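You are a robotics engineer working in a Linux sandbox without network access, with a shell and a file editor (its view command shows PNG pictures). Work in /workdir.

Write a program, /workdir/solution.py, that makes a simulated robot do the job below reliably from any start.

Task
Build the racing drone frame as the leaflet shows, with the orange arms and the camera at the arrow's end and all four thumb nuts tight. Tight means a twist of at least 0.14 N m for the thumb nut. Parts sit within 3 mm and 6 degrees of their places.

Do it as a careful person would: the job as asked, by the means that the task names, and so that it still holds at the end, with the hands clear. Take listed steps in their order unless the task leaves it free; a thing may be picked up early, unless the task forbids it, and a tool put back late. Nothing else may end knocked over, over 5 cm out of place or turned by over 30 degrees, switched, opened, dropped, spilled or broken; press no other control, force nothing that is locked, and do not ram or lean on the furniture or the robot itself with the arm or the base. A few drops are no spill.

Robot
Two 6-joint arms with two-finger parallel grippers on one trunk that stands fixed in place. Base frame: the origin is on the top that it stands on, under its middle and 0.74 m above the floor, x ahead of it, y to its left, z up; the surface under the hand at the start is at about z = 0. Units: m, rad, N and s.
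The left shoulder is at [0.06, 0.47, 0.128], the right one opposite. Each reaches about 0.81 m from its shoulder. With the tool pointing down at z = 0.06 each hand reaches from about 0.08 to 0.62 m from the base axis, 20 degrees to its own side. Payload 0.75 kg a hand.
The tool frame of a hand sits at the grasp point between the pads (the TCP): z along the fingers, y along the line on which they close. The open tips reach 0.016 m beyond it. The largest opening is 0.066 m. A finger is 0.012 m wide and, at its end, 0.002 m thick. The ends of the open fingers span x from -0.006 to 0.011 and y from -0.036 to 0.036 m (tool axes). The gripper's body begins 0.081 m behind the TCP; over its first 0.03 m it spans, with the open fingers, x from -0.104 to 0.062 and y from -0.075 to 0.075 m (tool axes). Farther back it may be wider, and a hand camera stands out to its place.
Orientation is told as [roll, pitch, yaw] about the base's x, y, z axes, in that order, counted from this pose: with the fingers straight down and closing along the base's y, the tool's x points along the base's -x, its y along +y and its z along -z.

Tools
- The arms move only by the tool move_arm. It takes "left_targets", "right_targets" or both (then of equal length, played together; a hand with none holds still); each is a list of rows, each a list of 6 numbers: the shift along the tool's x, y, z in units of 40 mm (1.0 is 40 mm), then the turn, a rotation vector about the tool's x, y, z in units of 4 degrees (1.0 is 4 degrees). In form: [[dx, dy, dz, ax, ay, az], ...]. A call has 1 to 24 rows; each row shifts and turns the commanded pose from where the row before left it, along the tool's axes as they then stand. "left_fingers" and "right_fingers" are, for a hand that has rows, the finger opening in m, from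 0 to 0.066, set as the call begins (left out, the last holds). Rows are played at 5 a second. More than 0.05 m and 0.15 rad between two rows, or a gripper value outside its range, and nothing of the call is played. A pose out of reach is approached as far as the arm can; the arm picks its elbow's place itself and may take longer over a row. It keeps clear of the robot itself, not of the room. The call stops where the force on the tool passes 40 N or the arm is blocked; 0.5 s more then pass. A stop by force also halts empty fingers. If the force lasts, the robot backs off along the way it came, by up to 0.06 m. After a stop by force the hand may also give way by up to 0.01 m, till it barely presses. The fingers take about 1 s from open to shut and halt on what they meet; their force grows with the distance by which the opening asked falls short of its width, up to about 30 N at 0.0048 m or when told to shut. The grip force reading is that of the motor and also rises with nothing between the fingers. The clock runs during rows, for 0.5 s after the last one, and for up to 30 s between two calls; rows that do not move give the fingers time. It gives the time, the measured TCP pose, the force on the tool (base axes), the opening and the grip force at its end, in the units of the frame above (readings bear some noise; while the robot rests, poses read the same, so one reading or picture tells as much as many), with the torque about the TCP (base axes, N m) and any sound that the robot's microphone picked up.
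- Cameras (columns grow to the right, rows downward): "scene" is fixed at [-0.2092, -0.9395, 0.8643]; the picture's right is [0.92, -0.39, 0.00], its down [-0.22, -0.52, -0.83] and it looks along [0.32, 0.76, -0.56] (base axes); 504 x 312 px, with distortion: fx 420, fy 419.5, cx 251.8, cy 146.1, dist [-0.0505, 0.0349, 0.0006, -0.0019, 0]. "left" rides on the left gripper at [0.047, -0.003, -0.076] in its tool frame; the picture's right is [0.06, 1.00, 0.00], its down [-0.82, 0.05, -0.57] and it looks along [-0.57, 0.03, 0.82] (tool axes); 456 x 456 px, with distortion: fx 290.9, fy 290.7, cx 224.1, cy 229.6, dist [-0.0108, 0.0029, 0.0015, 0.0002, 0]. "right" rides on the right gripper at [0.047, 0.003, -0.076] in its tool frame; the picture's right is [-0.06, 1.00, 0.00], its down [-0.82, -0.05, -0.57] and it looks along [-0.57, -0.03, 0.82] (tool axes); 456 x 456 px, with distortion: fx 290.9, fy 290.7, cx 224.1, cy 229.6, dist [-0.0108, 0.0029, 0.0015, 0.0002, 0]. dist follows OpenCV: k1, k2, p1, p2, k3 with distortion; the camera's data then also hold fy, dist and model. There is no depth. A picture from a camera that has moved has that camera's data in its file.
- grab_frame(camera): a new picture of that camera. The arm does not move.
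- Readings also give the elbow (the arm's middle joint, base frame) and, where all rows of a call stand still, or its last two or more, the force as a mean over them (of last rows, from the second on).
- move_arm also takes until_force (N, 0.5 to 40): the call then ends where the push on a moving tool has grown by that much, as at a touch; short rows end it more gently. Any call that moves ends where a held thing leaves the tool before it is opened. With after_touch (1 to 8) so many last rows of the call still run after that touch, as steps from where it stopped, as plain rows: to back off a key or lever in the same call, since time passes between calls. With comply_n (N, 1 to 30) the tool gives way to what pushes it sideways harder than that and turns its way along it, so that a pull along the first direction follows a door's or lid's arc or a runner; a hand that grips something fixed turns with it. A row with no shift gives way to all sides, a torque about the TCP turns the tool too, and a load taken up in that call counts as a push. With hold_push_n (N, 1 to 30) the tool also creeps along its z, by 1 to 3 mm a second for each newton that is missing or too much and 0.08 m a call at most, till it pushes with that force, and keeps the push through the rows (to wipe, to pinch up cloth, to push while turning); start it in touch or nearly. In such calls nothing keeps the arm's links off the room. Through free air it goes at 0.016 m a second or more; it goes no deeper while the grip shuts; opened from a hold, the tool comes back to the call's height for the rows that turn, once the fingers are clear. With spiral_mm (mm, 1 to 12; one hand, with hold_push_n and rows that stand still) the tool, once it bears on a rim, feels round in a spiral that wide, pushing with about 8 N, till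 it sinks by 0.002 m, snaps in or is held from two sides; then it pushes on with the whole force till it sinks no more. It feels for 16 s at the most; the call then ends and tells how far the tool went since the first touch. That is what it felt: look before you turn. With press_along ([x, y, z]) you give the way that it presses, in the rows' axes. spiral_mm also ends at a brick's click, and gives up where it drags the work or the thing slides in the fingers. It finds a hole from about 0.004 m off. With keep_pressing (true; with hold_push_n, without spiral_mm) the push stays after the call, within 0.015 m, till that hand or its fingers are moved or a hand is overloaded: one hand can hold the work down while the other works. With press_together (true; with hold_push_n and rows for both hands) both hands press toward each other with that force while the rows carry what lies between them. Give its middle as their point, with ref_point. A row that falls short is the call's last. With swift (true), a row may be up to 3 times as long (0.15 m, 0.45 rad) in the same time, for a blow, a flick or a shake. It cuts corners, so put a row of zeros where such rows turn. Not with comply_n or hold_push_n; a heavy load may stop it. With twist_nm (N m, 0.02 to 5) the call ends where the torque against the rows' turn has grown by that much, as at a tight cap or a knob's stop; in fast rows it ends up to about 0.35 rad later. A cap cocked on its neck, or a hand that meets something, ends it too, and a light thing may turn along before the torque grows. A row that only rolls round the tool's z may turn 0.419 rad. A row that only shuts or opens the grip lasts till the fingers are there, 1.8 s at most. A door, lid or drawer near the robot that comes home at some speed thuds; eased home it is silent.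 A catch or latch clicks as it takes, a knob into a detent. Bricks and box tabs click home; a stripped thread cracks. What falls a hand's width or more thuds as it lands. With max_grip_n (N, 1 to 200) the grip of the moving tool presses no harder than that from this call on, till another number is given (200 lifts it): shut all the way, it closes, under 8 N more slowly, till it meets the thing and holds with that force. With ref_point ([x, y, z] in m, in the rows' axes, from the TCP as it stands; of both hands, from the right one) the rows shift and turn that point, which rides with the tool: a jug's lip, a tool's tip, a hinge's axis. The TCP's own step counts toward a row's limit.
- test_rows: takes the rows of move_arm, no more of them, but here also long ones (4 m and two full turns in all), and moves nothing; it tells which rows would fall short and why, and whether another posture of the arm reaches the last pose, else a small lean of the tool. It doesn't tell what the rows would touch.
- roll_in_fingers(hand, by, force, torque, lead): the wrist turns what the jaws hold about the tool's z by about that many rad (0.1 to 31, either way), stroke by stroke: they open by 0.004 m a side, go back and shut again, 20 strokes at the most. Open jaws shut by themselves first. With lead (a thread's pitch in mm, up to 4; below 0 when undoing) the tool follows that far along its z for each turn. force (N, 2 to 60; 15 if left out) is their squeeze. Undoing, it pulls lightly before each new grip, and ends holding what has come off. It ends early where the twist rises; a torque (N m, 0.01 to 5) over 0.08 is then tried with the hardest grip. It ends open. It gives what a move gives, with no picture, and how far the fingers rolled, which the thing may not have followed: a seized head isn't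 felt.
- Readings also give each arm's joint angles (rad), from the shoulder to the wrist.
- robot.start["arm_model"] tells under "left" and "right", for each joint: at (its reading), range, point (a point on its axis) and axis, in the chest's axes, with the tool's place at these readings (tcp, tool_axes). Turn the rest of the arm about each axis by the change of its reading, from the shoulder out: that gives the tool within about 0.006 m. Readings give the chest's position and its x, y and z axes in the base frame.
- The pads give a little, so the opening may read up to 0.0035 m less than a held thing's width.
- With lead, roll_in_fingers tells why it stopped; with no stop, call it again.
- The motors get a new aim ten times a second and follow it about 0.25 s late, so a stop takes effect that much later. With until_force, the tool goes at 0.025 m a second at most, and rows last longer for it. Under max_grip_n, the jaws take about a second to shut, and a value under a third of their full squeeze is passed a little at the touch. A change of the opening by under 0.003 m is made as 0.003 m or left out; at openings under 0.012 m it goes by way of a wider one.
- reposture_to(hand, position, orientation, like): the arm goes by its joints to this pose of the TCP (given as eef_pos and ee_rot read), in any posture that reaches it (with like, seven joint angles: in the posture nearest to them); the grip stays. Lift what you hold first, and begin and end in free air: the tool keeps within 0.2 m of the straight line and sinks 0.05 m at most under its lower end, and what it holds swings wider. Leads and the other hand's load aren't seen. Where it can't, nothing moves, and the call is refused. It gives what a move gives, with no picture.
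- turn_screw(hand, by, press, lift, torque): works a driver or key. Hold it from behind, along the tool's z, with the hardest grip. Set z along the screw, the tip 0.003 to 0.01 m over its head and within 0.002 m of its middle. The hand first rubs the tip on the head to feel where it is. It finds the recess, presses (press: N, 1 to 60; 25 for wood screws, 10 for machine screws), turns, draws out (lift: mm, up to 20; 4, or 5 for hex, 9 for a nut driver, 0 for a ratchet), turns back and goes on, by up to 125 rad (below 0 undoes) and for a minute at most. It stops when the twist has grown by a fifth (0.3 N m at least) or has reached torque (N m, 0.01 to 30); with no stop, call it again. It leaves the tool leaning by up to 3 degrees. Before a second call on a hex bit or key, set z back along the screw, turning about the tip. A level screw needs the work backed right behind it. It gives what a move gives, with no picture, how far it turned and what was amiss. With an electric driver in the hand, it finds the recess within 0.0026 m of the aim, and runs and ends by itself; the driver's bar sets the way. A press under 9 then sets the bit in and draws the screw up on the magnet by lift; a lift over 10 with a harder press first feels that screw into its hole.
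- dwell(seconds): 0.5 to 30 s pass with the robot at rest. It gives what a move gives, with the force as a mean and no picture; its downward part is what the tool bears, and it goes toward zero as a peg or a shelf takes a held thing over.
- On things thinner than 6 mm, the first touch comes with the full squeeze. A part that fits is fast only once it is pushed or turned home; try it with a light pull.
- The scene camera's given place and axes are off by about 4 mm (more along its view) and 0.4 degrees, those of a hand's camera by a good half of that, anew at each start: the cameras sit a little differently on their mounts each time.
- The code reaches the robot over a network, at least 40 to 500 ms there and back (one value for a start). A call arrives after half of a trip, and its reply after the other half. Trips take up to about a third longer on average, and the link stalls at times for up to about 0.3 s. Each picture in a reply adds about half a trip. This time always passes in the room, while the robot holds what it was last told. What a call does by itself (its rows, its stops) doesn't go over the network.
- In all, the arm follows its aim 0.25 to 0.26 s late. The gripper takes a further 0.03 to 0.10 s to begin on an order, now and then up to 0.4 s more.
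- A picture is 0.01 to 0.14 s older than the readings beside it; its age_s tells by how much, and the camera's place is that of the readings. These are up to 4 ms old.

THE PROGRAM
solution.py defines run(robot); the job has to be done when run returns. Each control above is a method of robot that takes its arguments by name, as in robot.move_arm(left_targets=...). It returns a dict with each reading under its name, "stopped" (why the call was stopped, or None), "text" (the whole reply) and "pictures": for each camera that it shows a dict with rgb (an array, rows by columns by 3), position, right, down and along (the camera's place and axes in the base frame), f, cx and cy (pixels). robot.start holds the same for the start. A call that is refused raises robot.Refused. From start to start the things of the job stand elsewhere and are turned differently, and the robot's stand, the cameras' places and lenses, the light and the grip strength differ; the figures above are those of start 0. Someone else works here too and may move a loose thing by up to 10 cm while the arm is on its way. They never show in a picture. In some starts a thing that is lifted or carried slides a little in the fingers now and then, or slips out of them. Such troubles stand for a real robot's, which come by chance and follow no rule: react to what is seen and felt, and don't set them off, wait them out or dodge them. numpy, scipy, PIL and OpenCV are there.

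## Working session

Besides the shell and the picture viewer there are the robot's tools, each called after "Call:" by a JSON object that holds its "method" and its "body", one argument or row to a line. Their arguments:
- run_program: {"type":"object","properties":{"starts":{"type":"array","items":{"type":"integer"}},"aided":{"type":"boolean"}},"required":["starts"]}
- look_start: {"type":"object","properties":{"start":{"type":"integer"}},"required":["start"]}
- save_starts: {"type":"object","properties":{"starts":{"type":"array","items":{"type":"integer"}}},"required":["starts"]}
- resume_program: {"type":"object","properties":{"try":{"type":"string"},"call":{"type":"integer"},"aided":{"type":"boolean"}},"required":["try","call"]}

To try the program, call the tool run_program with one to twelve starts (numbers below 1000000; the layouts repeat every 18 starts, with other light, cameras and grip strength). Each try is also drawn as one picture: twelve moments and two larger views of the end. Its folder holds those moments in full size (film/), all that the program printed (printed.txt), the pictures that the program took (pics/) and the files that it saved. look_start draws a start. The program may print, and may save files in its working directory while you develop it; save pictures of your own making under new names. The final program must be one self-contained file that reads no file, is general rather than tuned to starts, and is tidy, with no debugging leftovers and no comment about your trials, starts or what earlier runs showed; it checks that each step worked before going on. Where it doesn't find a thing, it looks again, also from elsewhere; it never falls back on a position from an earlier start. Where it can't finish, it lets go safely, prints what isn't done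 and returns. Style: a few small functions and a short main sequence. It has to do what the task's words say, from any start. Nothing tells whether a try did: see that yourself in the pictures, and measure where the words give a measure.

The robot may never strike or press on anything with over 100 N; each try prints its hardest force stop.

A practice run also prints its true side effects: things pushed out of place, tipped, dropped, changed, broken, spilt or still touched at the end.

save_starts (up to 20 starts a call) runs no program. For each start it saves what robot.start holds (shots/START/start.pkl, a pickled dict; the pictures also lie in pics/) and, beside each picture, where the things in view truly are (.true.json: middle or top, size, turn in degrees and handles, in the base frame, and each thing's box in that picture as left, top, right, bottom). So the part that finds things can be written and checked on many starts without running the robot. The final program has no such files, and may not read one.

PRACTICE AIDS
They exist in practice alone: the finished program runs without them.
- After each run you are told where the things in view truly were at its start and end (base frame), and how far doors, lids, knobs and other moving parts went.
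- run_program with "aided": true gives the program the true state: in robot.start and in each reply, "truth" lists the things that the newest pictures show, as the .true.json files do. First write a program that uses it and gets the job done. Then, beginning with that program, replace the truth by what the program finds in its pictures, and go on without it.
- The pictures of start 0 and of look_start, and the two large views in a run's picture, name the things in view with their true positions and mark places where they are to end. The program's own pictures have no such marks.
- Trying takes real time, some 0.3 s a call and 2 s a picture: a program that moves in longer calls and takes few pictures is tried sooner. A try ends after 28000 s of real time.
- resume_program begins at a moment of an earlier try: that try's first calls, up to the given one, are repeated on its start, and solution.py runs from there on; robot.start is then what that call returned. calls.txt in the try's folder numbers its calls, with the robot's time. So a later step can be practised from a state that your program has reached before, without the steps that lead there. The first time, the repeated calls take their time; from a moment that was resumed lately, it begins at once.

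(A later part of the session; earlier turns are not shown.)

```bash
cd /workdir; cat src/f_spot.py src/g_bench.py src/h_plan.py
```

```text
# ---------------------------------------------------------------------------------- finding parts

def mat_colour(view):
    """How the mat looks to a camera, whatever its colour cast: it is the bluest wide area."""
    blocks = cv2.resize(view.rgb, (60, 60), interpolation=cv2.INTER_AREA).reshape(-1, 3)
    lit = blocks[blocks.sum(1) > 0.45 * np.percentile(blocks.sum(1), 80)]
    return np.median(lit[np.argsort(lit[:, 0] / lit[:, 2])[:400]], axis=0)


def colour_masks(view, usual_mat):
    """Which pixels show which colour, judged against the blue mat."""
    def balanced(mat):
        image = np.clip(view.rgb * COLOURS['ground'][0] / mat, 0, None)
        return cv2.split(cv2.cvtColor(image.astype(np.float32), cv2.COLOR_RGB2HSV))
    hue, saturation, value = balanced(usual_mat)
    on_mat = (abs(hue - 212) < 18) & (saturation > 0.33) & (value > 90)
    if on_mat.mean() > 0.04:
        hue, saturation, value = balanced(np.median(view.rgb[on_mat], axis=0))

    def tinted(low, high, least=0.3):
        return ((hue - low) % 360 < high - low) & (saturation > least) & (value > 45)
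    masks = {'ground': tinted(195, 226) & (value > 105), 'white': (saturation < 0.3) & (value > 135),
             'dark': (value < 75) | ((value < 125) & (saturation < 0.36)), 'orange': tinted(5, 34),
             'brass': tinted(34, 100, 0.12), 'green': tinted(100, 185, 0.12), 'purple': tinted(232, 300), 'red': tinted(335, 372)}
    masks['steel'] = masks['white'] | masks['dark'] | masks['orange']
    glare = view.rgb[..., :2].min(2) > 225
    masks['brass'] |= glare & (cv2.dilate(patches(glare, 45, 45), np.ones((15, 15))) == 0)
    return {name: (mask * view.free).astype(np.uint8) for name, mask in masks.items()}


def probes(shape, rest):
    """Points along the rim of each colour of a resting part as seen from above, and on the table around it."""
    half = np.abs(shape.corners).max() + 15
    grid = np.mgrid[-half:half:150j, -half:half:150j, :1].reshape(3, -1).T
    step, eye = half / 75, np.array([0, 0, 9000])
    rays = unit(grid - eye)
    depth, index, _ = shape.cast(apply(inv(rest), eye), rays @ rest[:3, :3])
    names = np.array([s.colour for s in shape.solids] + ['ground'])[index]
    points, groups = eye + np.minimum(depth, eye[2])[:, None] * rays, {}
    for name in np.unique(names):
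        region = (names == name).astype(np.uint8)
        inside = step * cv2.distanceTransform(region.reshape(150, 150), cv2.DIST_L2, 3).ravel()
        if region.sum() * step ** 2 > min(100, half) and name != 'wire':
            rim = points[abs(inside - (8 if name == 'ground' else min(0.6 * inside.max(), 5))) < step]
            rim = rim[np.argsort(np.arctan2(*(rim - rim.mean(0))[:, :2].T))]
            groups[name] = rim[np.linspace(0, len(rim), 24, endpoint=False).astype(int)]
    return groups


def resemblance(view, masks, camera, groups, places):
    """For each place on the table: how well the picture shows the probes' colours there (0 to 1)."""
    centres, score = apply(inv(camera), places).astype(np.float32), 1
    for name, points in groups.items():
        pixels = view.pixels(centres[:, None] + (points @ camera[:3, :3]).astype(np.float32))
        share = sample(masks[name], pixels, cv2.INTER_NEAREST).mean(1)
        if name == 'ground':
            white = sample(masks['white'], pixels, cv2.INTER_NEAREST).mean(1)
            share = np.sqrt(np.minimum(share + white * np.where(places[:, 0] < WHITE_STRIP, 1, share), 1))
        score = score * share * (share > 0.4)
    return score ** (1 / len(groups))


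def sightings(view, masks, camera, ground, shape, rest, count):
    """Likely poses of a part that rests on one of the ground points, as (score, pose), tried at `count` turns."""
    groups, found = probes(shape, rest), []
    key = min(groups.keys() - {'ground', 'steel'}, key=lambda name: masks[name].sum())
    near = ground[norm(ground - camera[:3, 3], axis=-1) < 1.65 * camera[2, 3]]
    for turn in turns(count):
        turned = {name: apply(turn, points) for name, points in groups.items()}
        column, row = np.clip(view.pixels(apply(inv(camera), near + turned[key][0])), 0, len(view.free) - 1).astype(int).T
        places = near[masks[key][row, column] > 0][:30000]
        if len(places):
            scores = resemblance(view, masks, camera, turned, places)
            found += [(scores[i], pose(*places[i]) @ turn @ rest) for i in np.argsort(-scores)[:60] if scores[i] > 0.6]
    distinct = []
    for score, T in sorted(found, key=lambda item: -item[0]):
        if all(distance(T, other) > 16 + np.ptp(shape.corners[:, 1]) / 3 for _, other in distinct):
            distinct.append((score, T))
    return distinct


# ---------------------------------------------------------------------------------- the bench

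MEASURING_ERROR = np.diag(np.square([0.18, 0.18, 0.4, 0.006, 0.006, 0.003]))
MOUNTED_ARM_ERROR = np.diag(np.square([0.5, 0.5, 2, 0.03, 0.02, 0.006]))  # such an arm is seldom seen whole
SIGHTING_ERROR = np.diag(np.square([2.5, 2.5, 3, 0.015, 0.015, 0.12]))
LYING_FLAT, PROPPED_UP = np.array([60, 60, 0.2, 0.002, 0.002, 0.5]), np.array([60, 60, 4, 0.08, 0.08, 0.5])
GOOD_MATCH, GOOD_SIGHTING, SURPRISING = 0.45, 0.6, 40
JOLT = 3.5  # by how many times its play a part may slide or be pushed between two looks


def plausibility(T):
    """Parts are seldom far out at the sides, and more often upright than tipped over."""
    return (0.7 if abs(T[1, 3]) > 490 else 1) * (1 if T[2, 2] > 0.9 else 0.94)


class Bench:
    """The hands, the parts, and what the cameras have shown of them and of the table."""

    def __init__(self, robot):
        self.belief = Belief()
        self.hands = [Hand(robot, self.belief, side) for side in ('left', 'right')]
        self.parts = [Part(self.belief, kind, SHAPES[kind]) for kind in ['bottom plate'] + [kind for kind, _ in STEPS]]
        self.frame = self.parts[0]
        self.home = self.site = None  # where the frame is meant to be built, and where it is growing
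        self.fitted = []  # the mounted arms and nuts; the other parts have no play and become one with the frame
        self.tight = []  # the corners whose nuts are tight
        self.shots, self.foreign = [], np.zeros(MAP_SIZE, np.float32)
        self.mat = self.bare = np.zeros(MAP_SIZE, bool)
        self.mat_colours = {}
        for hand in self.hands:
            view, own = View(robot.start['pictures'][hand.side], []), Part(self.belief, 'fingers', Shape(fingers(hand.opening)))
            own.holder, self.mat_colours[hand] = hand, mat_colour(view)
            self.measure(hand, view, own)

    def known(self):
        return [part for part in self.parts if part.quality and (self.frame.quality or part.holder is not self.frame)]

    def loose(self, kind=None):
        """The known parts that are still to be mounted."""
        return [part for part in self.known() if part not in (self.frame, *self.fitted) and kind in (None, part.kind)]

    def lost(self):
        return [part for part in self.parts if not part.quality]

    def held(self, hand):
        return [part for part in self.parts if part.holder is hand]

    def nudge(self, share):
        """Allows for a touch of the frame."""
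        for part in self.frame, *self.fitted:
            self.belief.loosen(part, share * part.play)

    def offset(self, part, seat):
        """The twist from a seat on the frame to a part."""
        return twist(inv(self.frame.pose() @ seat) @ part.pose())

    def heights(self, *ignored):
        """A height map of all that stands on the table."""
        standing = [(part.shape, part.pose()) for part in self.known()
                    if part not in ignored and part.holder not in self.hands]
        return np.maximum(self.foreign, relief(standing + ROBOT_PARTS))

    def around(self, hand, part, T):
        """The other known parts near a pose, as (shape, pose in the hand's camera)."""
        return [(other.shape, inv(hand.camera()) @ other.pose()) for other in self.known()
                if other is not part and distance(other.pose(), T) < 200]

    def in_sight(self, hand, view, reach):
        """The known parts within reach of a hand's camera, those with the longest visible outline first."""
        def length(part):
            others = self.around(hand, part, part.pose())
            return outline(view, part.shape, part.seen_from(hand)[0], others, hand.camera()[2, :3]).weights.sum()
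        parts = [part for part in self.known() if norm((part.pose() - hand.camera())[:3, 3]) < reach]
        return sorted(parts, key=length, reverse=True)

    def absorb(self, hand, part, found):
        """Corrects the belief by a fit. One that surprises it shows that the part has moved or the arm has given."""
        Z, rows = part.seen_from(hand)
        soften = inv(np.eye(6) + found.information @ (MOUNTED_ARM_ERROR if part in self.fitted[:4] else MEASURING_ERROR))
        information = soften @ found.information
        pull = soften @ found.pull + information @ twist(inv(Z) @ found.pose)
        for member, jolt in [(mover, JOLT * mover.play) for mover in part.movers()] + [(hand, np.pad(JOINT_DRIFT, 6))]:
            scatter = information + information @ self.belief.spread(rows) @ information + 1e-6 * np.eye(6)
            if pull @ inv(scatter) @ pull > SURPRISING and part.quality:
                self.belief.loosen(member, jolt)
        self.belief.update(rows, information, pull)

    def measure(self, hand, view, part, insist=False):
        """Fits a part where it is believed, or with `insist` also around there. Gives the match, or None if hidden."""
        Z, rows = part.seen_from(hand)
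        spread, others, up = self.belief.spread(rows), self.around(hand, part, part.pose()), hand.camera()[2, :3]
        found = fit(view, part.shape, Z, spread, others, up)
        if found and insist and found.match < 0.8:
            moved = JOLT * np.hstack([rows[:, mover.at] * mover.play for mover in part.movers()])
            second = fit(view, part.shape, Z, spread + moved @ moved.T, others, up)
            found = second if second and second.match > found.match + 0.08 else found
        if found and found.match > GOOD_MATCH:
            self.absorb(hand, part, found)
        return found and found.match

    def watch(self, hand, *parts):
        """Takes a picture and measures these parts and those near by. One that has gone is a setback."""
        view, best = hand.view(), {}
        for part in dict.fromkeys([*self.in_sight(hand, view, 260), *parts]):
            match = self.measure(hand, view, part, insist=part in parts and best.get(part, 0) < 0.7)
            if match is not None:
                shown = [part] if part.kind in ROUND else part.movers()  # a nut says nothing of the frame's turn
                best.update({each: max(match, best.get(each, 0)) for each in shown})
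        for part in parts:
            witnesses = part.movers() if part in self.fitted else [part]
            if part.quality and max((best[each] for each in witnesses if each in best), default=1) < GOOD_MATCH:
                witnesses[-1].quality = 0
                raise Setback(f'the {part.kind} is not where it should be')

    def overview(self, hand):
        """Checks the known parts in a picture from afar. One that fails twice, or is another's double, counts as lost."""
        view = hand.view()
        for part in self.in_sight(hand, view, 600):
            match = self.measure(hand, view, part)
            if match is not None and match < 0.3 and part not in self.fitted:
                part.quality = part.quality / 2 if part.quality > GOOD_SIGHTING else 0
        for part, double in combinations(self.loose(), 2):
            if part.kind == double.kind and norm((part.pose() - double.pose())[:3, 3]) < 8:
                double.quality = 0
        return view, colour_masks(view, self.mat_colours[hand])

    def covered(self, hand, view, rim, colour=None):
        """The pixels that the known parts cover, or only their pieces of one colour."""
        return view.silhouette([(s, part.seen_from(hand)[0]) for part in self.known()
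                                for s in part.shape.solids if colour in (None, s.colour)], rim)

    def scan(self, hand):
        """Looks for parts that stand upright on the table. A find takes the place of those that were seen worse."""
        view, masks = self.overview(hand)
        camera, finds = hand.camera(), []
        for kind, shape in SHAPES.items():
            for score, T in sightings(view, masks, camera, TABLE, shape, HANDLING[kind].rests[0], 1 if kind in ROUND else 48):
                found = fit(view, shape, inv(camera) @ T, SIGHTING_ERROR, [], camera[2, :3])
                finds += [(score * found.match * plausibility(T), kind, T, found)] if found else []
        for quality, kind, T, found in sorted(finds, key=lambda find: -find[0]):
            alike, area = [part for part in self.parts if part.kind == kind], footprint(SHAPES[kind], camera @ found.pose)
            rivals = [part for part in self.known() if distance(part.pose(), T) < 200
                      and (area & footprint(part.shape, part.pose())).sum() > min(area.sum() / 5, 12)]
            part = min([rival for rival in rivals if rival in alike] or alike, key=lambda part: part.quality)
            if quality > max(GOOD_SIGHTING, *(rival.quality for rival in [part, *rivals])):
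                for rival in rivals:
                    rival.quality = 0
                self.admit(hand, part, quality, T, found, LYING_FLAT)
        self.chart(hand, view, masks)

    def seek(self, hand):
        """Looks for the lost parts among the colours that nothing else explains. They may lie any way, on anything."""
        view, masks = self.overview(hand)
        heights = relief([(part.shape, part.pose()) for part in self.known()])
        seats = [(self.frame.pose() @ seat)[:3, 3] for _, seat in STEPS]
        ground = np.r_[np.dstack([TABLE[..., :2], heights]).reshape(-1, 3), seats]
        for part in self.lost():
            unexplained = {name: mask * (1 - self.covered(hand, view, 7, name)) for name, mask in masks.items()}
            unexplained.update(dark=masks['dark'], steel=masks['steel'], ground=masks['ground'] | self.covered(hand, view, 7))
            find = max(self.candidates(hand, view, unexplained, ground, heights, part), key=lambda find: find[0], default=[0])
            if find[0] > GOOD_SIGHTING + 0.05:
                self.admit(hand, part, *find)
        self.chart(hand, view, masks)

    def candidates(self, hand, view, masks, ground, heights, part):
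        """Fits of a lost part in each way that it can lie, as (quality, pose, fit, how it may stray from that pose)."""
        camera, load = hand.camera(), [other for other in self.parts if other.holder is part]
        shape = Shape(part.shape.solids + [s for other in load for s in placed(other.shape.solids, other.local)])
        for rest in HANDLING[part.kind].rests:
            count = 1 if part.kind in ROUND and rest[2, 2] ** 2 > 0.5 else 48
            places = sightings(view, masks, camera, ground, shape, rest, count)
            if load:  # a frame with arms is unmistakable, and most likely still where it was
                places = [(1, T) for _, T in places + [(0, part.pose())]]
            for score, T in places:
                sigmas = PROPPED_UP if heights[footprint(shape, T)].any() else LYING_FLAT
                error = np.diag(np.square(sigmas * (0, 0, 1, 1, 1, 0)))
                turn = adjoint(pose(0, 0, 0, *-twist(T)[3:]))
                found = fit(view, shape, inv(camera) @ T, turn @ (SIGHTING_ERROR + error) @ turn.T,
                            self.around(hand, part, T), camera[2, :3])
                if found:
                    yield score * found.match * plausibility(T), T, found, sigmas

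    def admit(self, hand, part, quality, T, found, sigmas):
        part.quality = 0
        part.place(None, T, sigmas)
        self.absorb(hand, part, found)
        part.quality = quality

    def chart(self, hand, view, masks):
        """Adds a picture to the table's map, and draws that anew with what is known by now of the arms' errors."""
        layers = np.dstack([masks['ground'] | self.covered(hand, view, 17), masks['white']])
        self.shots.append((hand, hand.joints + hand.drift, view, layers))
        seen = np.zeros((*MAP_SIZE, 2), np.uint8)
        for hand, joints, view, layers in self.shots:
            camera = forward(hand.shoulder, joints + hand.offset)[0] @ hand.mount
            seen |= sample(layers, view.pixels(apply(inv(camera), TABLE)), cv2.INTER_NEAREST)
        self.mat, white = patches(seen[..., 0] == 0, 2, 2) == 0, seen[..., 1] > 0
        self.bare = patches(~self.mat & ~(white & (TABLE[..., 0] < WHITE_STRIP)), 2, 2) == 0
        self.foreign = foreign_heights(self.mat, white)


# ---------------------------------------------------------------------------------- plans

Plan = namedtuple('Plan', 'part hand alias grasp goal')
CLEARANCE = 11  # how much wider than a part the fingers open
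NEARBY = 110  # things this near a part may be in the gripper's way


def by_distance(bench, T):
    """The hands, the one with the nearer shoulder first."""
    return sorted(bench.hands, key=lambda hand: distance(T, pose(*hand.shoulder)))


def mounting_hands(bench, kind):
    """The hands that have to reach all seats of a kind."""
    return bench.hands[:1] if kind.endswith('arm') else bench.hands


def room_for(bench, part, width):
    return Room(bench.heights(part), width + CLEARANCE)


def goal_cost(room, hand, goal, tool, impossible=np.inf):
    """How awkward it is for a hand to set a part down at a goal, coming from over the bolt tips."""
    raised = pose(z=BOLT_TIP + 15 - goal[2, 3]) @ goal @ tool
    return room.cost(hand, goal @ tool, impossible) + 20 * max(0.3 - hand.slack(raised), 0)


def best_plan(bench, part, grasps, goals):
    """The cheapest way to carry a part to one of the goals. Both they and the plan come with their cost."""
    plans = []
    for held in grasps:
        room = room_for(bench, part, held.width)
        for hand in bench.hands:
            takings = [(room.cost(hand, part.pose() @ alias @ held.tool), alias) for alias in HANDLING[part.kind].aliases]
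            taking, alias = cheapest(takings)
            if taking < np.inf:
                leaving, goal = cheapest(goals, lambda goal: goal_cost(room, hand, goal, held.tool))
                lean = norm((part.pose() @ alias @ held.tool)[:2, 2])
                effort = distance(part.pose(), pose(*hand.shoulder)) / 200 + 4 * lean
                plans += [(taking + leaving + effort, Plan(part, hand, alias, held, goal)) for taking, alias in takings]
    return cheapest(plans, lambda plan: np.inf if plan.hand.shies_from(part.pose() @ plan.alias @ plan.grasp.tool) else 0)


def seat_choices(kind, seat):
    """The turns at which a part may go on its seat, as (cost, pose) pairs."""
    if kind in ROUND:
        return [(abs(yaw), seat @ pose(rz=yaw)) for yaw in (0, -0.4, 0.4)]
    return [(0, seat @ alias) for alias in HANDLING[kind].aliases]


def motor_grips(yaws, leans):
    """Tool poses on an arm that are astride its motor, as (cost, pose) pairs. The first yaw and lean are best."""
    return [(abs(yaw - yaws[0]) + abs(lean - leans[0]), grasp(27, MOTOR, 0, 12, yaw, lean).tool)
            for yaw in yaws for lean in leans]


UPRIGHT_ON_MOTOR = motor_grips((pi, pi - 0.4, pi + 0.4), (0, 0.3, -0.3))


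def site_cost(bench, site, room):
    """How awkward it is to build the frame there."""
    cost = 0
    for kind, seat in STEPS[:5] + STEPS[-4:]:
        for hand in mounting_hands(bench, kind):
            cost += min(extra + goal_cost(room, hand, choice, held.tool, 20)
                        for extra, choice in seat_choices(kind, site @ seat) for held in HANDLING[kind].grasps)
    for _, seat in STEPS[:4]:
        cost += min(extra + room.cost(hand, site @ seat @ tool, 20) for extra, tool in UPRIGHT_ON_MOTOR for hand in bench.hands)
    return cost


def choose_site(bench):
    """Where to build: in reach of both hands, with as little as can be in the way."""
    fixed, plate = bench.heights(*bench.parts), bench.frame.pose()
    areas = [footprint(part.shape, part.pose()) for part in bench.loose()]
    sites = [pose(x, y) @ turn for x in range(200, 281, 20) for y in range(-30, 31, 15) for turn in turns(24)]
    options = []
    for site in [plate] * lies_flat(bench.frame) + sites:
        taken = footprint(FINISHED, site, 18)
        chores = sum((taken & area).any() for area in areas) + (site is not plate) + 10 * fixed[taken].any()
        options.append((2 * chores + norm(twist(inv(plate) @ site)[3:]) / 4, site))
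    room = Room(fixed, 30)
    return cheapest(options, lambda site: site_cost(bench, site, room))[1]


def lies_flat(part):
    """Whether a part stands upright on the table itself."""
    return bool(abs(part.pose()[2, 3]) < 2.5 and part.pose()[2, 2] > 0.998)


def next_grasps(kind, place):
    """The grasps that mount a part from an upright place, or the leaning ones that right it from another."""
    handling = HANDLING[kind]
    return handling.grasps if place[2, 2] > 0.9 else [held for held in handling.other_grasps if -0.8 < held.tool[2, 2] < -0.5]


def parking_places(bench, part, avoided=()):
    """Free places, beside the site and far from the avoided parts, that are handy to go on from, as (cost, pose) pairs."""
    handling, free = HANDLING[part.kind], bench.bare & (bench.heights(part) == 0) & ~footprint(FINISHED, bench.site)
    for other in avoided:
        free &= ~footprint(other.shape, other.pose(), NEARBY)
    gaps = CELL * cv2.distanceTransform(free.astype(np.uint8), cv2.DIST_L2, 3)
    room, places = room_for(bench, part, handling.grasps[0].width), []
    lies = [turn @ rest for turn in turns(8) for rest in handling.rests[:1 if lies_flat(part) else None]]
    for x, y in np.mgrid[120:446:25, -450:451:25].reshape(2, -1).T:
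        for place in (pose(x, y) @ lie for lie in lies):
            column, row = cells(apply(place, part.shape.edges[::5, :3])).T
            gap = gaps[row, column].min()
            if gap > 15:
                handy = min(room.cost(hand, place @ held.tool, 10)
                            for hand in mounting_hands(bench, part.kind) for held in next_grasps(part.kind, place))
                way = distance(place, part.pose()) + distance(place, bench.site)
                places.append((handy + way / 200 + max(45 - gap, 0) / 12 + 2 * (~bench.mat[row, column]).mean()
                               + 30 * (1 - place[2, 2]), place))
    return places
```

```bash
cd /workdir; cat src/i_moves.py src/j_nuts.py src/k_main.py
```

```text
# ---------------------------------------------------------------------------------- moves

def aloft(hand, tool, height):
    """A pose over this one at that height or more, drawn in to where the arm reaches."""
    T = tool.copy()
    T[2, 3] = max(T[2, 3], height)
    wrist = T[:3, 3] - WRIST_TO_TCP * T[:3, 2] - hand.shoulder
    T[:2, 3] -= wrist[:2] * max(1 - np.sqrt(594 ** 2 - wrist[2] ** 2) / norm(wrist[:2]), 0)
    return T


def travel(bench, hand, goal, opening=None):
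    """Goes up, across by the lowest clear route, and down to the goal."""
    heights, routes = bench.heights(), []
    room = Room(heights + 15 * (heights > 0), OPEN, *(apply(p.local, p.shape.edges[::8, :3]) for p in bench.held(hand)))
    for height in (90, 130, 190):
        start, end = aloft(hand, hand.pose(), height), aloft(hand, goal, height)
        lane = [aloft(hand, pose(np.clip(T[0, 3], 200, 360) - T[0, 3]) @ T, height) for T in (start, end)]
        routes += [(height / 50, [start, end]), (height / 50 + 1, [start, *lane, end])]

    def risk(route):
        return sum(room.cost(hand, T, 30) for a, b in zip(route, route[1:]) for T in leg(hand.shoulder, a, b)) / 3
    hand.go(*cheapest(routes, risk)[1], aloft(hand, goal, 0), opening=opening)


def rest(bench, *hands):
    """Sends hands up to their own sides."""
    for hand in hands:
        goal = pose(260, hand.shoulder[1], 250) @ DOWN
        if norm((hand.pose() - goal)[:3, 3]) > 60:
            travel(bench, hand, goal)


def make_way(bench, hand):
    rest(bench, *(other for other in bench.hands if other is not hand))


def grips(hand, part):
    """Whether the opening fits the part."""
    return -4 < hand.opening - part.width < 2


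def take_hold(bench, plan):
    """Looks at the part from two heights and grips it."""
    part, hand = plan.part, plan.hand
    part.local, part.width, part.turned = part.local @ plan.alias, plan.grasp.width, 0

    def before(gap):
        return part.pose() @ plan.grasp.tool @ pose(z=-gap)
    make_way(bench, hand)
    travel(bench, hand, before(70), OPEN)
    bench.belief.loosen(part, ON_TABLE)
    bench.watch(hand, part)
    first_seen = part.pose()
    hand.go(before(28), opening=part.width + CLEARANCE)
    bench.watch(hand, part)
    if distance(first_seen, part.pose()) > 5:
        raise Setback(f'the {part.kind} is being moved')
    hand.go(before(5))
    hand.settle(before(0), 0.6)
    hand.grip(0)
    if not grips(hand, part):
        part.quality = 0
        raise Setback(f'the fingers missed the {part.kind}')


def pick(bench, plan):
    """Lifts a part and sees how it sits in the fingers."""
    part, hand = plan.part, plan.hand
    take_hold(bench, plan)
    local = inv(hand.pose()) @ part.pose()
    local[1, 3] = inv(plan.grasp.tool)[1, 3]
    part.place(hand, local, HELD)
    hand.go(pose(z=25) @ hand.pose())
    bench.watch(hand, part)


def lower(hand, part, goal):
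    """Presses the held part lightly down onto its goal."""
    hand.go(pose(z=4) @ goal @ inv(part.local), learn=0.2)
    for push in (2, 4.5, 7):
        if push == 2 or (part.pose() - goal)[2, 3] > 1.3:
            hand.go(pose(z=-push) @ goal @ inv(part.local), learn=0)


def let_go(bench, hand, part, holder, where, sigmas):
    """Opens, draws back and sees that the part has stayed."""
    hand.grip(part.width + CLEARANCE)
    part.place(holder, where, sigmas)
    hand.go(aloft(hand, hand.pose() @ pose(z=-45), 0))
    bench.watch(hand, *filter(None, (holder, part)))


def put(bench, hand, part, goal):
    travel(bench, hand, pose(z=20) @ goal @ inv(part.local))
    bench.watch(hand, part)
    lower(hand, part, goal)
    let_go(bench, hand, part, None, goal, SET_DOWN)


def carry(bench, plan):
    pick(bench, plan)
    put(bench, plan.hand, plan.part, plan.goal)


def thread_on(bench, hand, part, seat):
    """Feeds the held part over the bolt tips. Tells whether it went on."""
    tips, is_nut = BOLT_TIP - seat[2, 3], part.kind == 'thumb nut'

    def go(height, **options):
        hand.go(bench.frame.pose() @ pose(z=height) @ seat @ inv(part.local), **options)

    def error():
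        step = bench.offset(part, seat)
        return norm(step[:2]) + 30 * abs(step[5]) * (part.kind not in ROUND), step[2]
    go(tips + 14)
    bench.watch(hand, bench.frame, part)
    go(tips + 7)
    go(tips + 3)
    bench.watch(hand, bench.frame, part)
    for _ in range(5):
        if error()[0] > 0.6:
            go(tips + 2.5)
    go(tips - 2, learn=0.3)
    go(tips - 7, learn=0)
    if error()[1] > tips - (1 if is_nut else 5):
        go(tips - 10, learn=0)
    bench.nudge(0.25)
    bench.watch(hand, bench.frame, part)
    return error()[0] < 1.2 and error()[1] < tips if is_nut else error()[0] < 2.5 and error()[1] < tips - 4.5


def press_home(bench, hand, part, seat):
    """Slides the held part down where the bolts guide it, and swivels it a little if it stays on top of a pin."""
    guided = seat @ pose(*np.clip(bench.offset(part, seat)[:2], -0.5, 0.5))
    for swivel in (0, 0, 0.025, -0.025):
        hand.go(bench.frame.pose() @ pose(z=9) @ guided @ inv(part.local), learn=0.3)
        bench.nudge(0.25)
        bench.watch(hand, bench.frame, part)
        lower(hand, part, bench.frame.pose() @ guided @ pose(rz=swivel))
        bench.nudge(0.25)
        bench.watch(hand, bench.frame, part)
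        if bench.offset(part, seat)[2] < (2.2 if part.kind.endswith('arm') else 4):
            return
    raise Setback(f'the {part.kind} does not go down to its seat')


def mount(bench, plan):
    """Brings the held part onto its seat and lets go of it there."""
    part, hand, frame = plan.part, plan.hand, bench.frame
    seat, is_nut = inv(frame.pose()) @ plan.goal, part.kind == 'thumb nut'
    clear = pose(z=BOLT_TIP - seat[2, 3] + 30) @ plan.goal @ inv(part.local)
    room = room_for(bench, part, part.width)
    travel(bench, hand, clear @ min(HANDLING[part.kind].peeks, key=lambda peek: room.cost(hand, clear @ peek)))
    bench.belief.loosen(part, HELD / 3)
    bench.watch(hand, frame, part)
    if not any(thread_on(bench, hand, part, seat) for _ in range(4)):
        raise Setback(f'the {part.kind} does not go over the bolts')
    if not is_nut:
        press_home(bench, hand, part, seat)
    let_go(bench, hand, part, frame, seat @ pose(z=NUT_RISE * is_nut), HELD)


# ---------------------------------------------------------------------------------- thumb nuts

NUT_GRASP = HANDLING['thumb nut'].grasps[0]
NUT_SEAT, NUT_RISE, PITCH = 43, 4.4, 0.8  # a nut on the bolt's tip is NUT_RISE over its seat
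STROKE, FREE_RUN = 5.3, 36.6  # most of the wrist's range, and how far a nut turns to just short of its seat
TIGHT, SLIPPING = 0.18, 0.25  # N m: what is asked plus the reading's noise, and about where the pads slip
ARM_PLAY = 0.07  # how far a loose arm can swing on its pins
ASTRIDE = 60  # an opening that clears a motor wherever its arm has swung
SWEEP = 135  # the radius that a turning gripper needs
Hold = namedtuple('Hold', 'corner hand other motor tool')


def around_nut(hand, nut, roll):
    """The upright tool pose on a nut, with the wrist at this roll angle."""
    tool = pose(*nut.pose()[:3, 3]) @ NUT_GRASP.tool
    return tool @ pose(rz=roll - hand.joints_for(tool)[5])


def grip_nut(bench, hand, nut, roll):
    """Opens, winds the wrist back to this roll angle, centres on the nut and grips it."""
    hand.grip(nut.width + CLEARANCE)
    hand.roll(roll - hand.joints[5])
    bench.nudge(0.5)
    bench.watch(hand, nut)
    if (hand.pose() - around_nut(hand, nut, roll))[2, 3] > 10:
        hand.settle(pose(z=13) @ around_nut(hand, nut, roll), 1.5)
        hand.go(pose(z=6) @ around_nut(hand, nut, roll))
    hand.settle(around_nut(hand, nut, roll), 0.8)
    hand.grip(0)
    if not grips(hand, nut):
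        raise Setback('the fingers missed the thumb nut')


def turn_nut(bench, hand, nut, angle, **options):
    before = hand.joints[5]
    hand.roll(angle, **options)
    nut.turned += hand.joints[5] - before
    drop = PITCH * (hand.joints[5] - before) / (2 * pi)
    nut.local[2, 3] = max(nut.local[2, 3] - drop, NUT_SEAT)
    bench.belief.loosen(nut, (0, 0, drop / 3, 0, 0, 0))


def long_stroke(bench, hand, nut, angle):
    """Spins the nut by that angle, or until it resists. A light push down keeps the frame from spinning along."""
    grip_nut(bench, hand, nut, -angle / 2)
    hand.go(pose(z=-2) @ hand.pose(), learn=0)
    turn_nut(bench, hand, nut, angle, twist_nm=0.1)


def firm_stroke(bench, hand, nut, roll, idle):
    """Turns the nut in small steps around that roll angle. Gives the highest torque that two steps agree on."""
    grip_nut(bench, hand, nut, roll - 0.45)
    torques, peak = [], 0
    while len(torques) < 7 and peak < SLIPPING and grips(hand, nut):
        turn_nut(bench, hand, nut, 0.13)
        torques.append(hand.torque - idle)
        peak = max(peak, sum(torques[-2:]) / 2)
    return peak


def idle_torque(hand):
    """What the wrist's own friction reads as."""
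    torques = []
    for _ in range(10):
        hand.roll(0.13)
        torques.append(hand.torque)
    return np.mean(torques)


def draw_back(hand, opening):
    hand.grip(opening)
    hand.go(aloft(hand, hand.pose() @ pose(z=-50), 0))


def run_down(bench, nut):
    """Spins a nut most of the way down its bolt."""
    hand, nut.width = min(bench.hands, key=lambda hand: distance(hand.pose(), nut.pose())), NUT_GRASP.width
    make_way(bench, hand)
    travel(bench, hand, pose(z=35) @ around_nut(hand, nut, -STROKE / 2), nut.width + CLEARANCE)
    for _ in range(10):
        if nut.turned < FREE_RUN - 0.5:
            long_stroke(bench, hand, nut, min(STROKE, FREE_RUN - nut.turned))
    draw_back(hand, nut.width + CLEARANCE)
    bench.nudge(0.5)
    bench.watch(hand, bench.frame, nut)


def slide_home(bench):
    """Turning the nuts walks the frame over the table. This slides it back by the top plate's knob."""
    frame = bench.frame
    walked = twist(inv(bench.home) @ frame.pose())
    if norm(walked[:2]) < 12 and abs(walked[5]) < 0.14:
        return
    knob = [grasp(22, 0, 0, 46, k * pi / 2) for k in range(4)]
    plan = best_plan(bench, frame, knob, [(0, frame.pose())])[1]
    if plan:
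        take_hold(bench, plan)
        plan.hand.go(bench.home @ inv(frame.pose()) @ plan.hand.pose())
        let_go(bench, plan.hand, frame, None, bench.home, SET_DOWN)


def screw_down(bench, hand, nut, motor):
    """Tightens the nut until two strokes have reached the torque. The pads bear the push from the held motor."""
    x, y = (nut.pose() - motor)[:2, 3]
    across = (hand.joints_for(pose(*nut.pose()[:3, 3], rz=np.arctan2(y, x)) @ DOWN)[5] + pi / 2) % pi - pi / 2
    travel(bench, hand, pose(z=35) @ around_nut(hand, nut, across - 1.3), nut.width + CLEARANCE)
    idle, peaks = idle_torque(hand), []
    while sum(peak > TIGHT for peak in peaks) < 2:
        if len(peaks) > 20:
            raise Setback('the thumb nut does not get tight')
        if len(peaks) > 4 and peaks[-1] < 0.06:
            long_stroke(bench, hand, nut, STROKE)
        peaks.append(firm_stroke(bench, hand, nut, across, idle))


def swing_of(bench, corner):
    """How far an arm is turned from the middle of its play."""
    return bench.offset(bench.fitted[corner], STEPS[corner][1])[5]


def grip_motor(bench, hand, corner, swing, tool):
    """Closes a hand on an arm's motor where it would be at that swing of the arm."""
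    tool, frame = STEPS[corner][1] @ pose(y=9 * swing, rz=swing) @ tool, bench.frame
    make_way(bench, hand)
    travel(bench, hand, frame.pose() @ tool @ pose(z=-65), ASTRIDE)
    for gap in 38, 8:
        bench.watch(hand, bench.fitted[corner])
        hand.go(frame.pose() @ tool @ pose(z=-gap))
    hand.settle(frame.pose() @ tool, 0.8)
    hand.grip(0)


def straighten(bench, corner):
    """Swings a loose arm into the middle of its play."""
    arm = bench.fitted[corner]
    room = Room(bench.heights(arm), ASTRIDE)
    hand, tool = cheapest((extra + room.cost(hand, arm.pose() @ tool, 20) + rank, (hand, tool))
                          for rank, hand in enumerate(by_distance(bench, arm.pose() @ pose(MOTOR)))
                          for extra, tool in UPRIGHT_ON_MOTOR)[1]
    for _ in range(3):
        if abs(swing_of(bench, corner)) > 0.02:
            grip_motor(bench, hand, corner, -0.005, tool)
            draw_back(hand, ASTRIDE)
            bench.nudge(1)
            bench.watch(hand, bench.frame, arm)


def holds(bench, corner, motor):
    """The ways in which one hand can turn a nut while the other leans away from it on a motor, with their cost."""
    nut, arm = bench.fitted[4 + corner], bench.fitted[motor]
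    x, y = -(pose(-MOTOR) @ inv(arm.pose()) @ nut.pose())[:2, 3]
    room = Room(bench.heights(arm, nut), ASTRIDE)
    for hand, other in bench.hands, bench.hands[::-1]:
        turning = 10 * max(0.4 - hand.slack(around_nut(hand, nut, 0)), 0) + distance(nut.pose(), pose(*hand.shoulder)) / 100
        for extra, tool in motor_grips(np.arctan2(y, x) + (0, 0.4, -0.4), (0.5, 0.65, 0.8, 0.35)):
            points = room.outline(other, arm.pose() @ tool)
            gap = norm(points[points[:, 2] > 120, :2] - nut.pose()[:2, 3], axis=1).min()
            cost = extra + turning + room.cost(other, arm.pose() @ tool, 20) + max(SWEEP + 15 - gap, 0) / 5
            yield cost, Hold(corner, hand, other, motor, tool)


def tighten(bench, hold, swing):
    """Tightens a nut while the other hand keeps the frame from turning."""
    nut = bench.fitted[4 + hold.corner]
    grip_motor(bench, hold.other, hold.motor, swing, hold.tool)
    screw_down(bench, hold.hand, nut, bench.fitted[hold.motor].pose() @ pose(MOTOR))
    draw_back(hold.hand, nut.width + CLEARANCE)
    draw_back(hold.other, ASTRIDE)
    bench.nudge(1)
    bench.belief.loosen(nut, (0, 0, 2, 0, 0, 0))
    bench.watch(hold.hand, bench.frame, nut)
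    if nut.local[2, 3] > NUT_SEAT + 3:
        raise Trouble('a thumb nut jams above its seat')
    bench.tight.append(hold.corner)


def tighten_first(bench):
    """The first nut clamps all arms but the opposite one. So they are set straight, and that one is held at its stop."""
    hold = cheapest(option for corner in range(4) for option in holds(bench, corner, corner ^ 2))[1]
    for corner in {0, 1, 2, 3} - {hold.motor}:
        straighten(bench, corner)
    tighten(bench, hold, ARM_PLAY)


def tighten_next(bench):
    """Tightens a further nut, holding the frame by an arm that is clamped."""
    loose = [bench.tight[0] ^ 2] if len(bench.tight) == 1 else []
    for corner in loose:
        straighten(bench, corner)
    hold = cheapest(option for corner in range(4) for motor in range(4)
                    if corner not in bench.tight and motor not in (corner, *loose)
                    for option in holds(bench, corner, motor))[1]
    tighten(bench, hold, swing_of(bench, hold.motor))


# ---------------------------------------------------------------------------------- the steps

LOOKOUTS = (360, 480, -0.5), (380, 270, -1.05), (360, 180, 0), (180, 60, 2.1), (200, 240, 1.05)


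def lookout(x, y, yaw, z=250):
    return pose(x, y, z, rz=yaw) @ DOWN @ pose(ry=0.26)


def all_lookouts(bench, turn=0.0):
    """Poses from which each hand looks over its half of the table."""
    return [(hand, lookout(x, side * y, side * (yaw + turn))) for hand, side in zip(bench.hands, (1, -1))
            for x, y, yaw in LOOKOUTS]


def survey(bench):
    for hand, tool in all_lookouts(bench):
        make_way(bench, hand)
        hand.go(tool)
        bench.scan(hand)


def find_lost(bench):
    """Looks for each lost part: around its last place, each time from a new side first, then all over the table."""
    while bench.lost():
        part = bench.lost()[0]
        (x, y), sides = part.pose()[:2, 3], np.roll((0, 1.6, -1.6), part.searches)
        part.searches += 1
        close = [(by_distance(bench, part.pose())[0], lookout(np.clip(x, 170, 380), y, yaw, 190)) for yaw in sides]
        wide = sorted(all_lookouts(bench, -0.7) + all_lookouts(bench, 0.7), key=lambda item: distance(item[1], part.pose()))
        for hand, tool in close + wide:
            if not part.quality and Room(bench.heights(), OPEN).cost(hand, aloft(hand, tool, 0)) < 3:
                make_way(bench, hand)
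                travel(bench, hand, tool, OPEN)
                bench.seek(hand)
        if not part.quality:
            raise Trouble(f'the {part.kind} is not to be found')


def free_hands(bench):
    """Sets down what a hand still holds, and draws the hands back."""
    for hand in bench.hands:
        for part in bench.held(hand):
            if hand.opening > part.width / 2:
                room = room_for(bench, part, part.width)
                places = parking_places(bench, part) + [(100, part.pose())]
                put(bench, hand, part, cheapest(places, lambda place: room.cost(hand, place @ inv(part.local), 30))[1])
            else:
                part.holder, part.local, part.quality = None, part.pose(), 0
        if hand.pose()[2, 3] < 100:
            draw_back(hand, hand.opening + CLEARANCE)


def attempt(bench, step, *arguments):
    """Runs a step. After a setback it frees the hands, finds the parts again and starts the step over."""
    for setbacks in range(8):
        try:
            if setbacks:
                free_hands(bench)
            find_lost(bench)
            return step(bench, *arguments)
        except Setback as setback:
            print(f'Trying again: {setback}.')
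    raise Trouble('too many setbacks')


def park(bench, parts):
    """Carries one of these parts to a handy place, or else a neighbour that may be in the fingers' way."""
    neighbours = [other for other in bench.loose() if other not in parts
                  and any(distance(other.pose(), part.pose()) < NEARBY for part in parts)]
    for part in parts + neighbours:
        handling, places = HANDLING[part.kind], parking_places(bench, part, parts * (part in neighbours))
        plan = best_plan(bench, part, handling.grasps + handling.other_grasps, places)[1]
        if plan:
            return carry(bench, plan)
    parts[0].quality = 0
    raise Setback(f'the {parts[0].kind} seems to lie where no hand can take it')


def clear_site(bench, margin):
    """Carries away what lies where the frame is to grow."""
    taken = footprint(FINISHED, bench.site, margin)
    for _ in range(20):
        in_the_way = [part for part in bench.loose() if (taken & footprint(part.shape, part.pose())).any()]
        if not in_the_way:
            return
        park(bench, in_the_way)
    raise Trouble('there is no room for the frame')


def place_plate(bench):
    """Clears a site that both hands reach well, and moves the bottom plate there."""
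    bench.home = bench.site = choose_site(bench)
    clear_site(bench, 15)
    if not np.allclose(bench.site, bench.frame.pose(), atol=0.1):
        plan = best_plan(bench, bench.frame, HANDLING['bottom plate'].grasps, [(0, bench.site)])[1]
        if not plan:
            raise Trouble('the bottom plate lies where no hand can take it')
        carry(bench, plan)


def seated(bench, kind, seat):
    """The loose part of that kind which is seen on the seat, if any. A nut counts once it rests on the bolt."""
    limits = np.array([2.5, 2.5, 4.5 + NUT_RISE * (kind == 'thumb nut'), 0.1, 0.1, 0.2 if kind in ROUND else 0.08])
    for part in bench.loose(kind):
        if any((abs(bench.offset(part, seat @ alias)) < limits).all() for alias in HANDLING[kind].aliases):
            return part
    return None


def plan_mount(bench, kind, seat):
    """Chooses the handiest part of a kind. If none can go straight to the seat, one is shifted first."""
    for _ in range(5):
        goals = seat_choices(kind, bench.frame.pose() @ seat)
        plan = cheapest(best_plan(bench, part, HANDLING[kind].grasps, goals) for part in bench.loose(kind))[1]
        if plan:
            return plan
        park(bench, bench.loose(kind))
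    raise Setback(f'no hand can bring the {kind} to its seat')


def fit_part(bench, kind, seat):
    """Puts a part of this kind on its seat. A nut is also run down its bolt."""
    if not seated(bench, kind, seat):
        bench.site = bench.frame.pose()
        clear_site(bench, 6)
        plan = plan_mount(bench, kind, seat)
        choice = inv(bench.frame.pose()) @ plan.goal
        pick(bench, plan)
        mount(bench, plan._replace(goal=bench.frame.pose() @ choice))
    part = seated(bench, kind, seat)
    if not part:
        raise Setback(f'the {kind} is not down on its seat')
    if not kind.endswith(('arm', 'nut')):
        bench.parts.remove(part)
        bench.frame.shape = Shape(bench.frame.shape.solids + placed(part.shape.solids, seat))
        return
    rise = (NUT_RISE - PITCH * part.turned / (2 * pi)) * (kind == 'thumb nut')
    part.place(bench.frame, seat @ pose(z=rise), (0.25, 0.25, 0.2, 0.004, 0.004, 0.02))
    part.play = ON_BOLT
    if kind == 'thumb nut':
        run_down(bench, part)
    bench.fitted.append(part)


def run(robot):
    bench = Bench(robot)
    to_do = [('place the bottom plate', place_plate)]
    for kind, seat in STEPS:
        to_do += [(f'fit the {kind}', fit_part, kind, seat)] + [('slide the frame back', slide_home)] * (kind == 'thumb nut')
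    to_do += [('tighten the first nut', tighten_first)] + [('tighten the next nut', tighten_next)] * 3
    try:
        survey(bench)
        while to_do:
            attempt(bench, *to_do[0][1:])
            to_do.pop(0)
        rest(bench, *bench.hands)
        print('The frame is built and its four thumb nuts are tight.')
    except (Trouble, Setback, robot.Refused) as trouble:
        print(f'Giving up: {trouble}. Not done: {", ".join(step[0] for step in to_do)}.')
        with suppress(Trouble, Setback, robot.Refused):
            free_hands(bench)
            rest(bench, *bench.hands)
```

```bash
cd /workdir; awk 'length>120{print FILENAME":"FNR": "length}' src/*.py; python -m pyflakes --version 2>&1 | head -1
```

```text
src/a_shapes.py:184: 123
src/a_shapes.py:195: 128
src/a_shapes.py:207: 121
src/b_vision.py:101: 123
src/e_steps.py:55: 130
src/f_map.py:75: 122
src/f_spot.py:26: 130
src/f_spot.py:72: 122
src/g_bench.py:33: 128
src/g_bench.py:81: 121
src/g_bench.py:118: 122
src/g_bench.py:139: 126
src/g_bench.py:143: 122
src/g_bench.py:161: 126
src/g_bench.py:162: 126
src/h_plan.py:36: 122
src/h_plan.py:43: 122
src/h_plan.py:70: 128
src/h_plan.py:96: 126
src/h_plan.py:100: 123
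src/j_nuts.py:156: 124
src/j_nuts.py:180: 121
src/k_main.py:32: 124
src/k_main.py:152: 125
python3.13: No module named pyflakes
```

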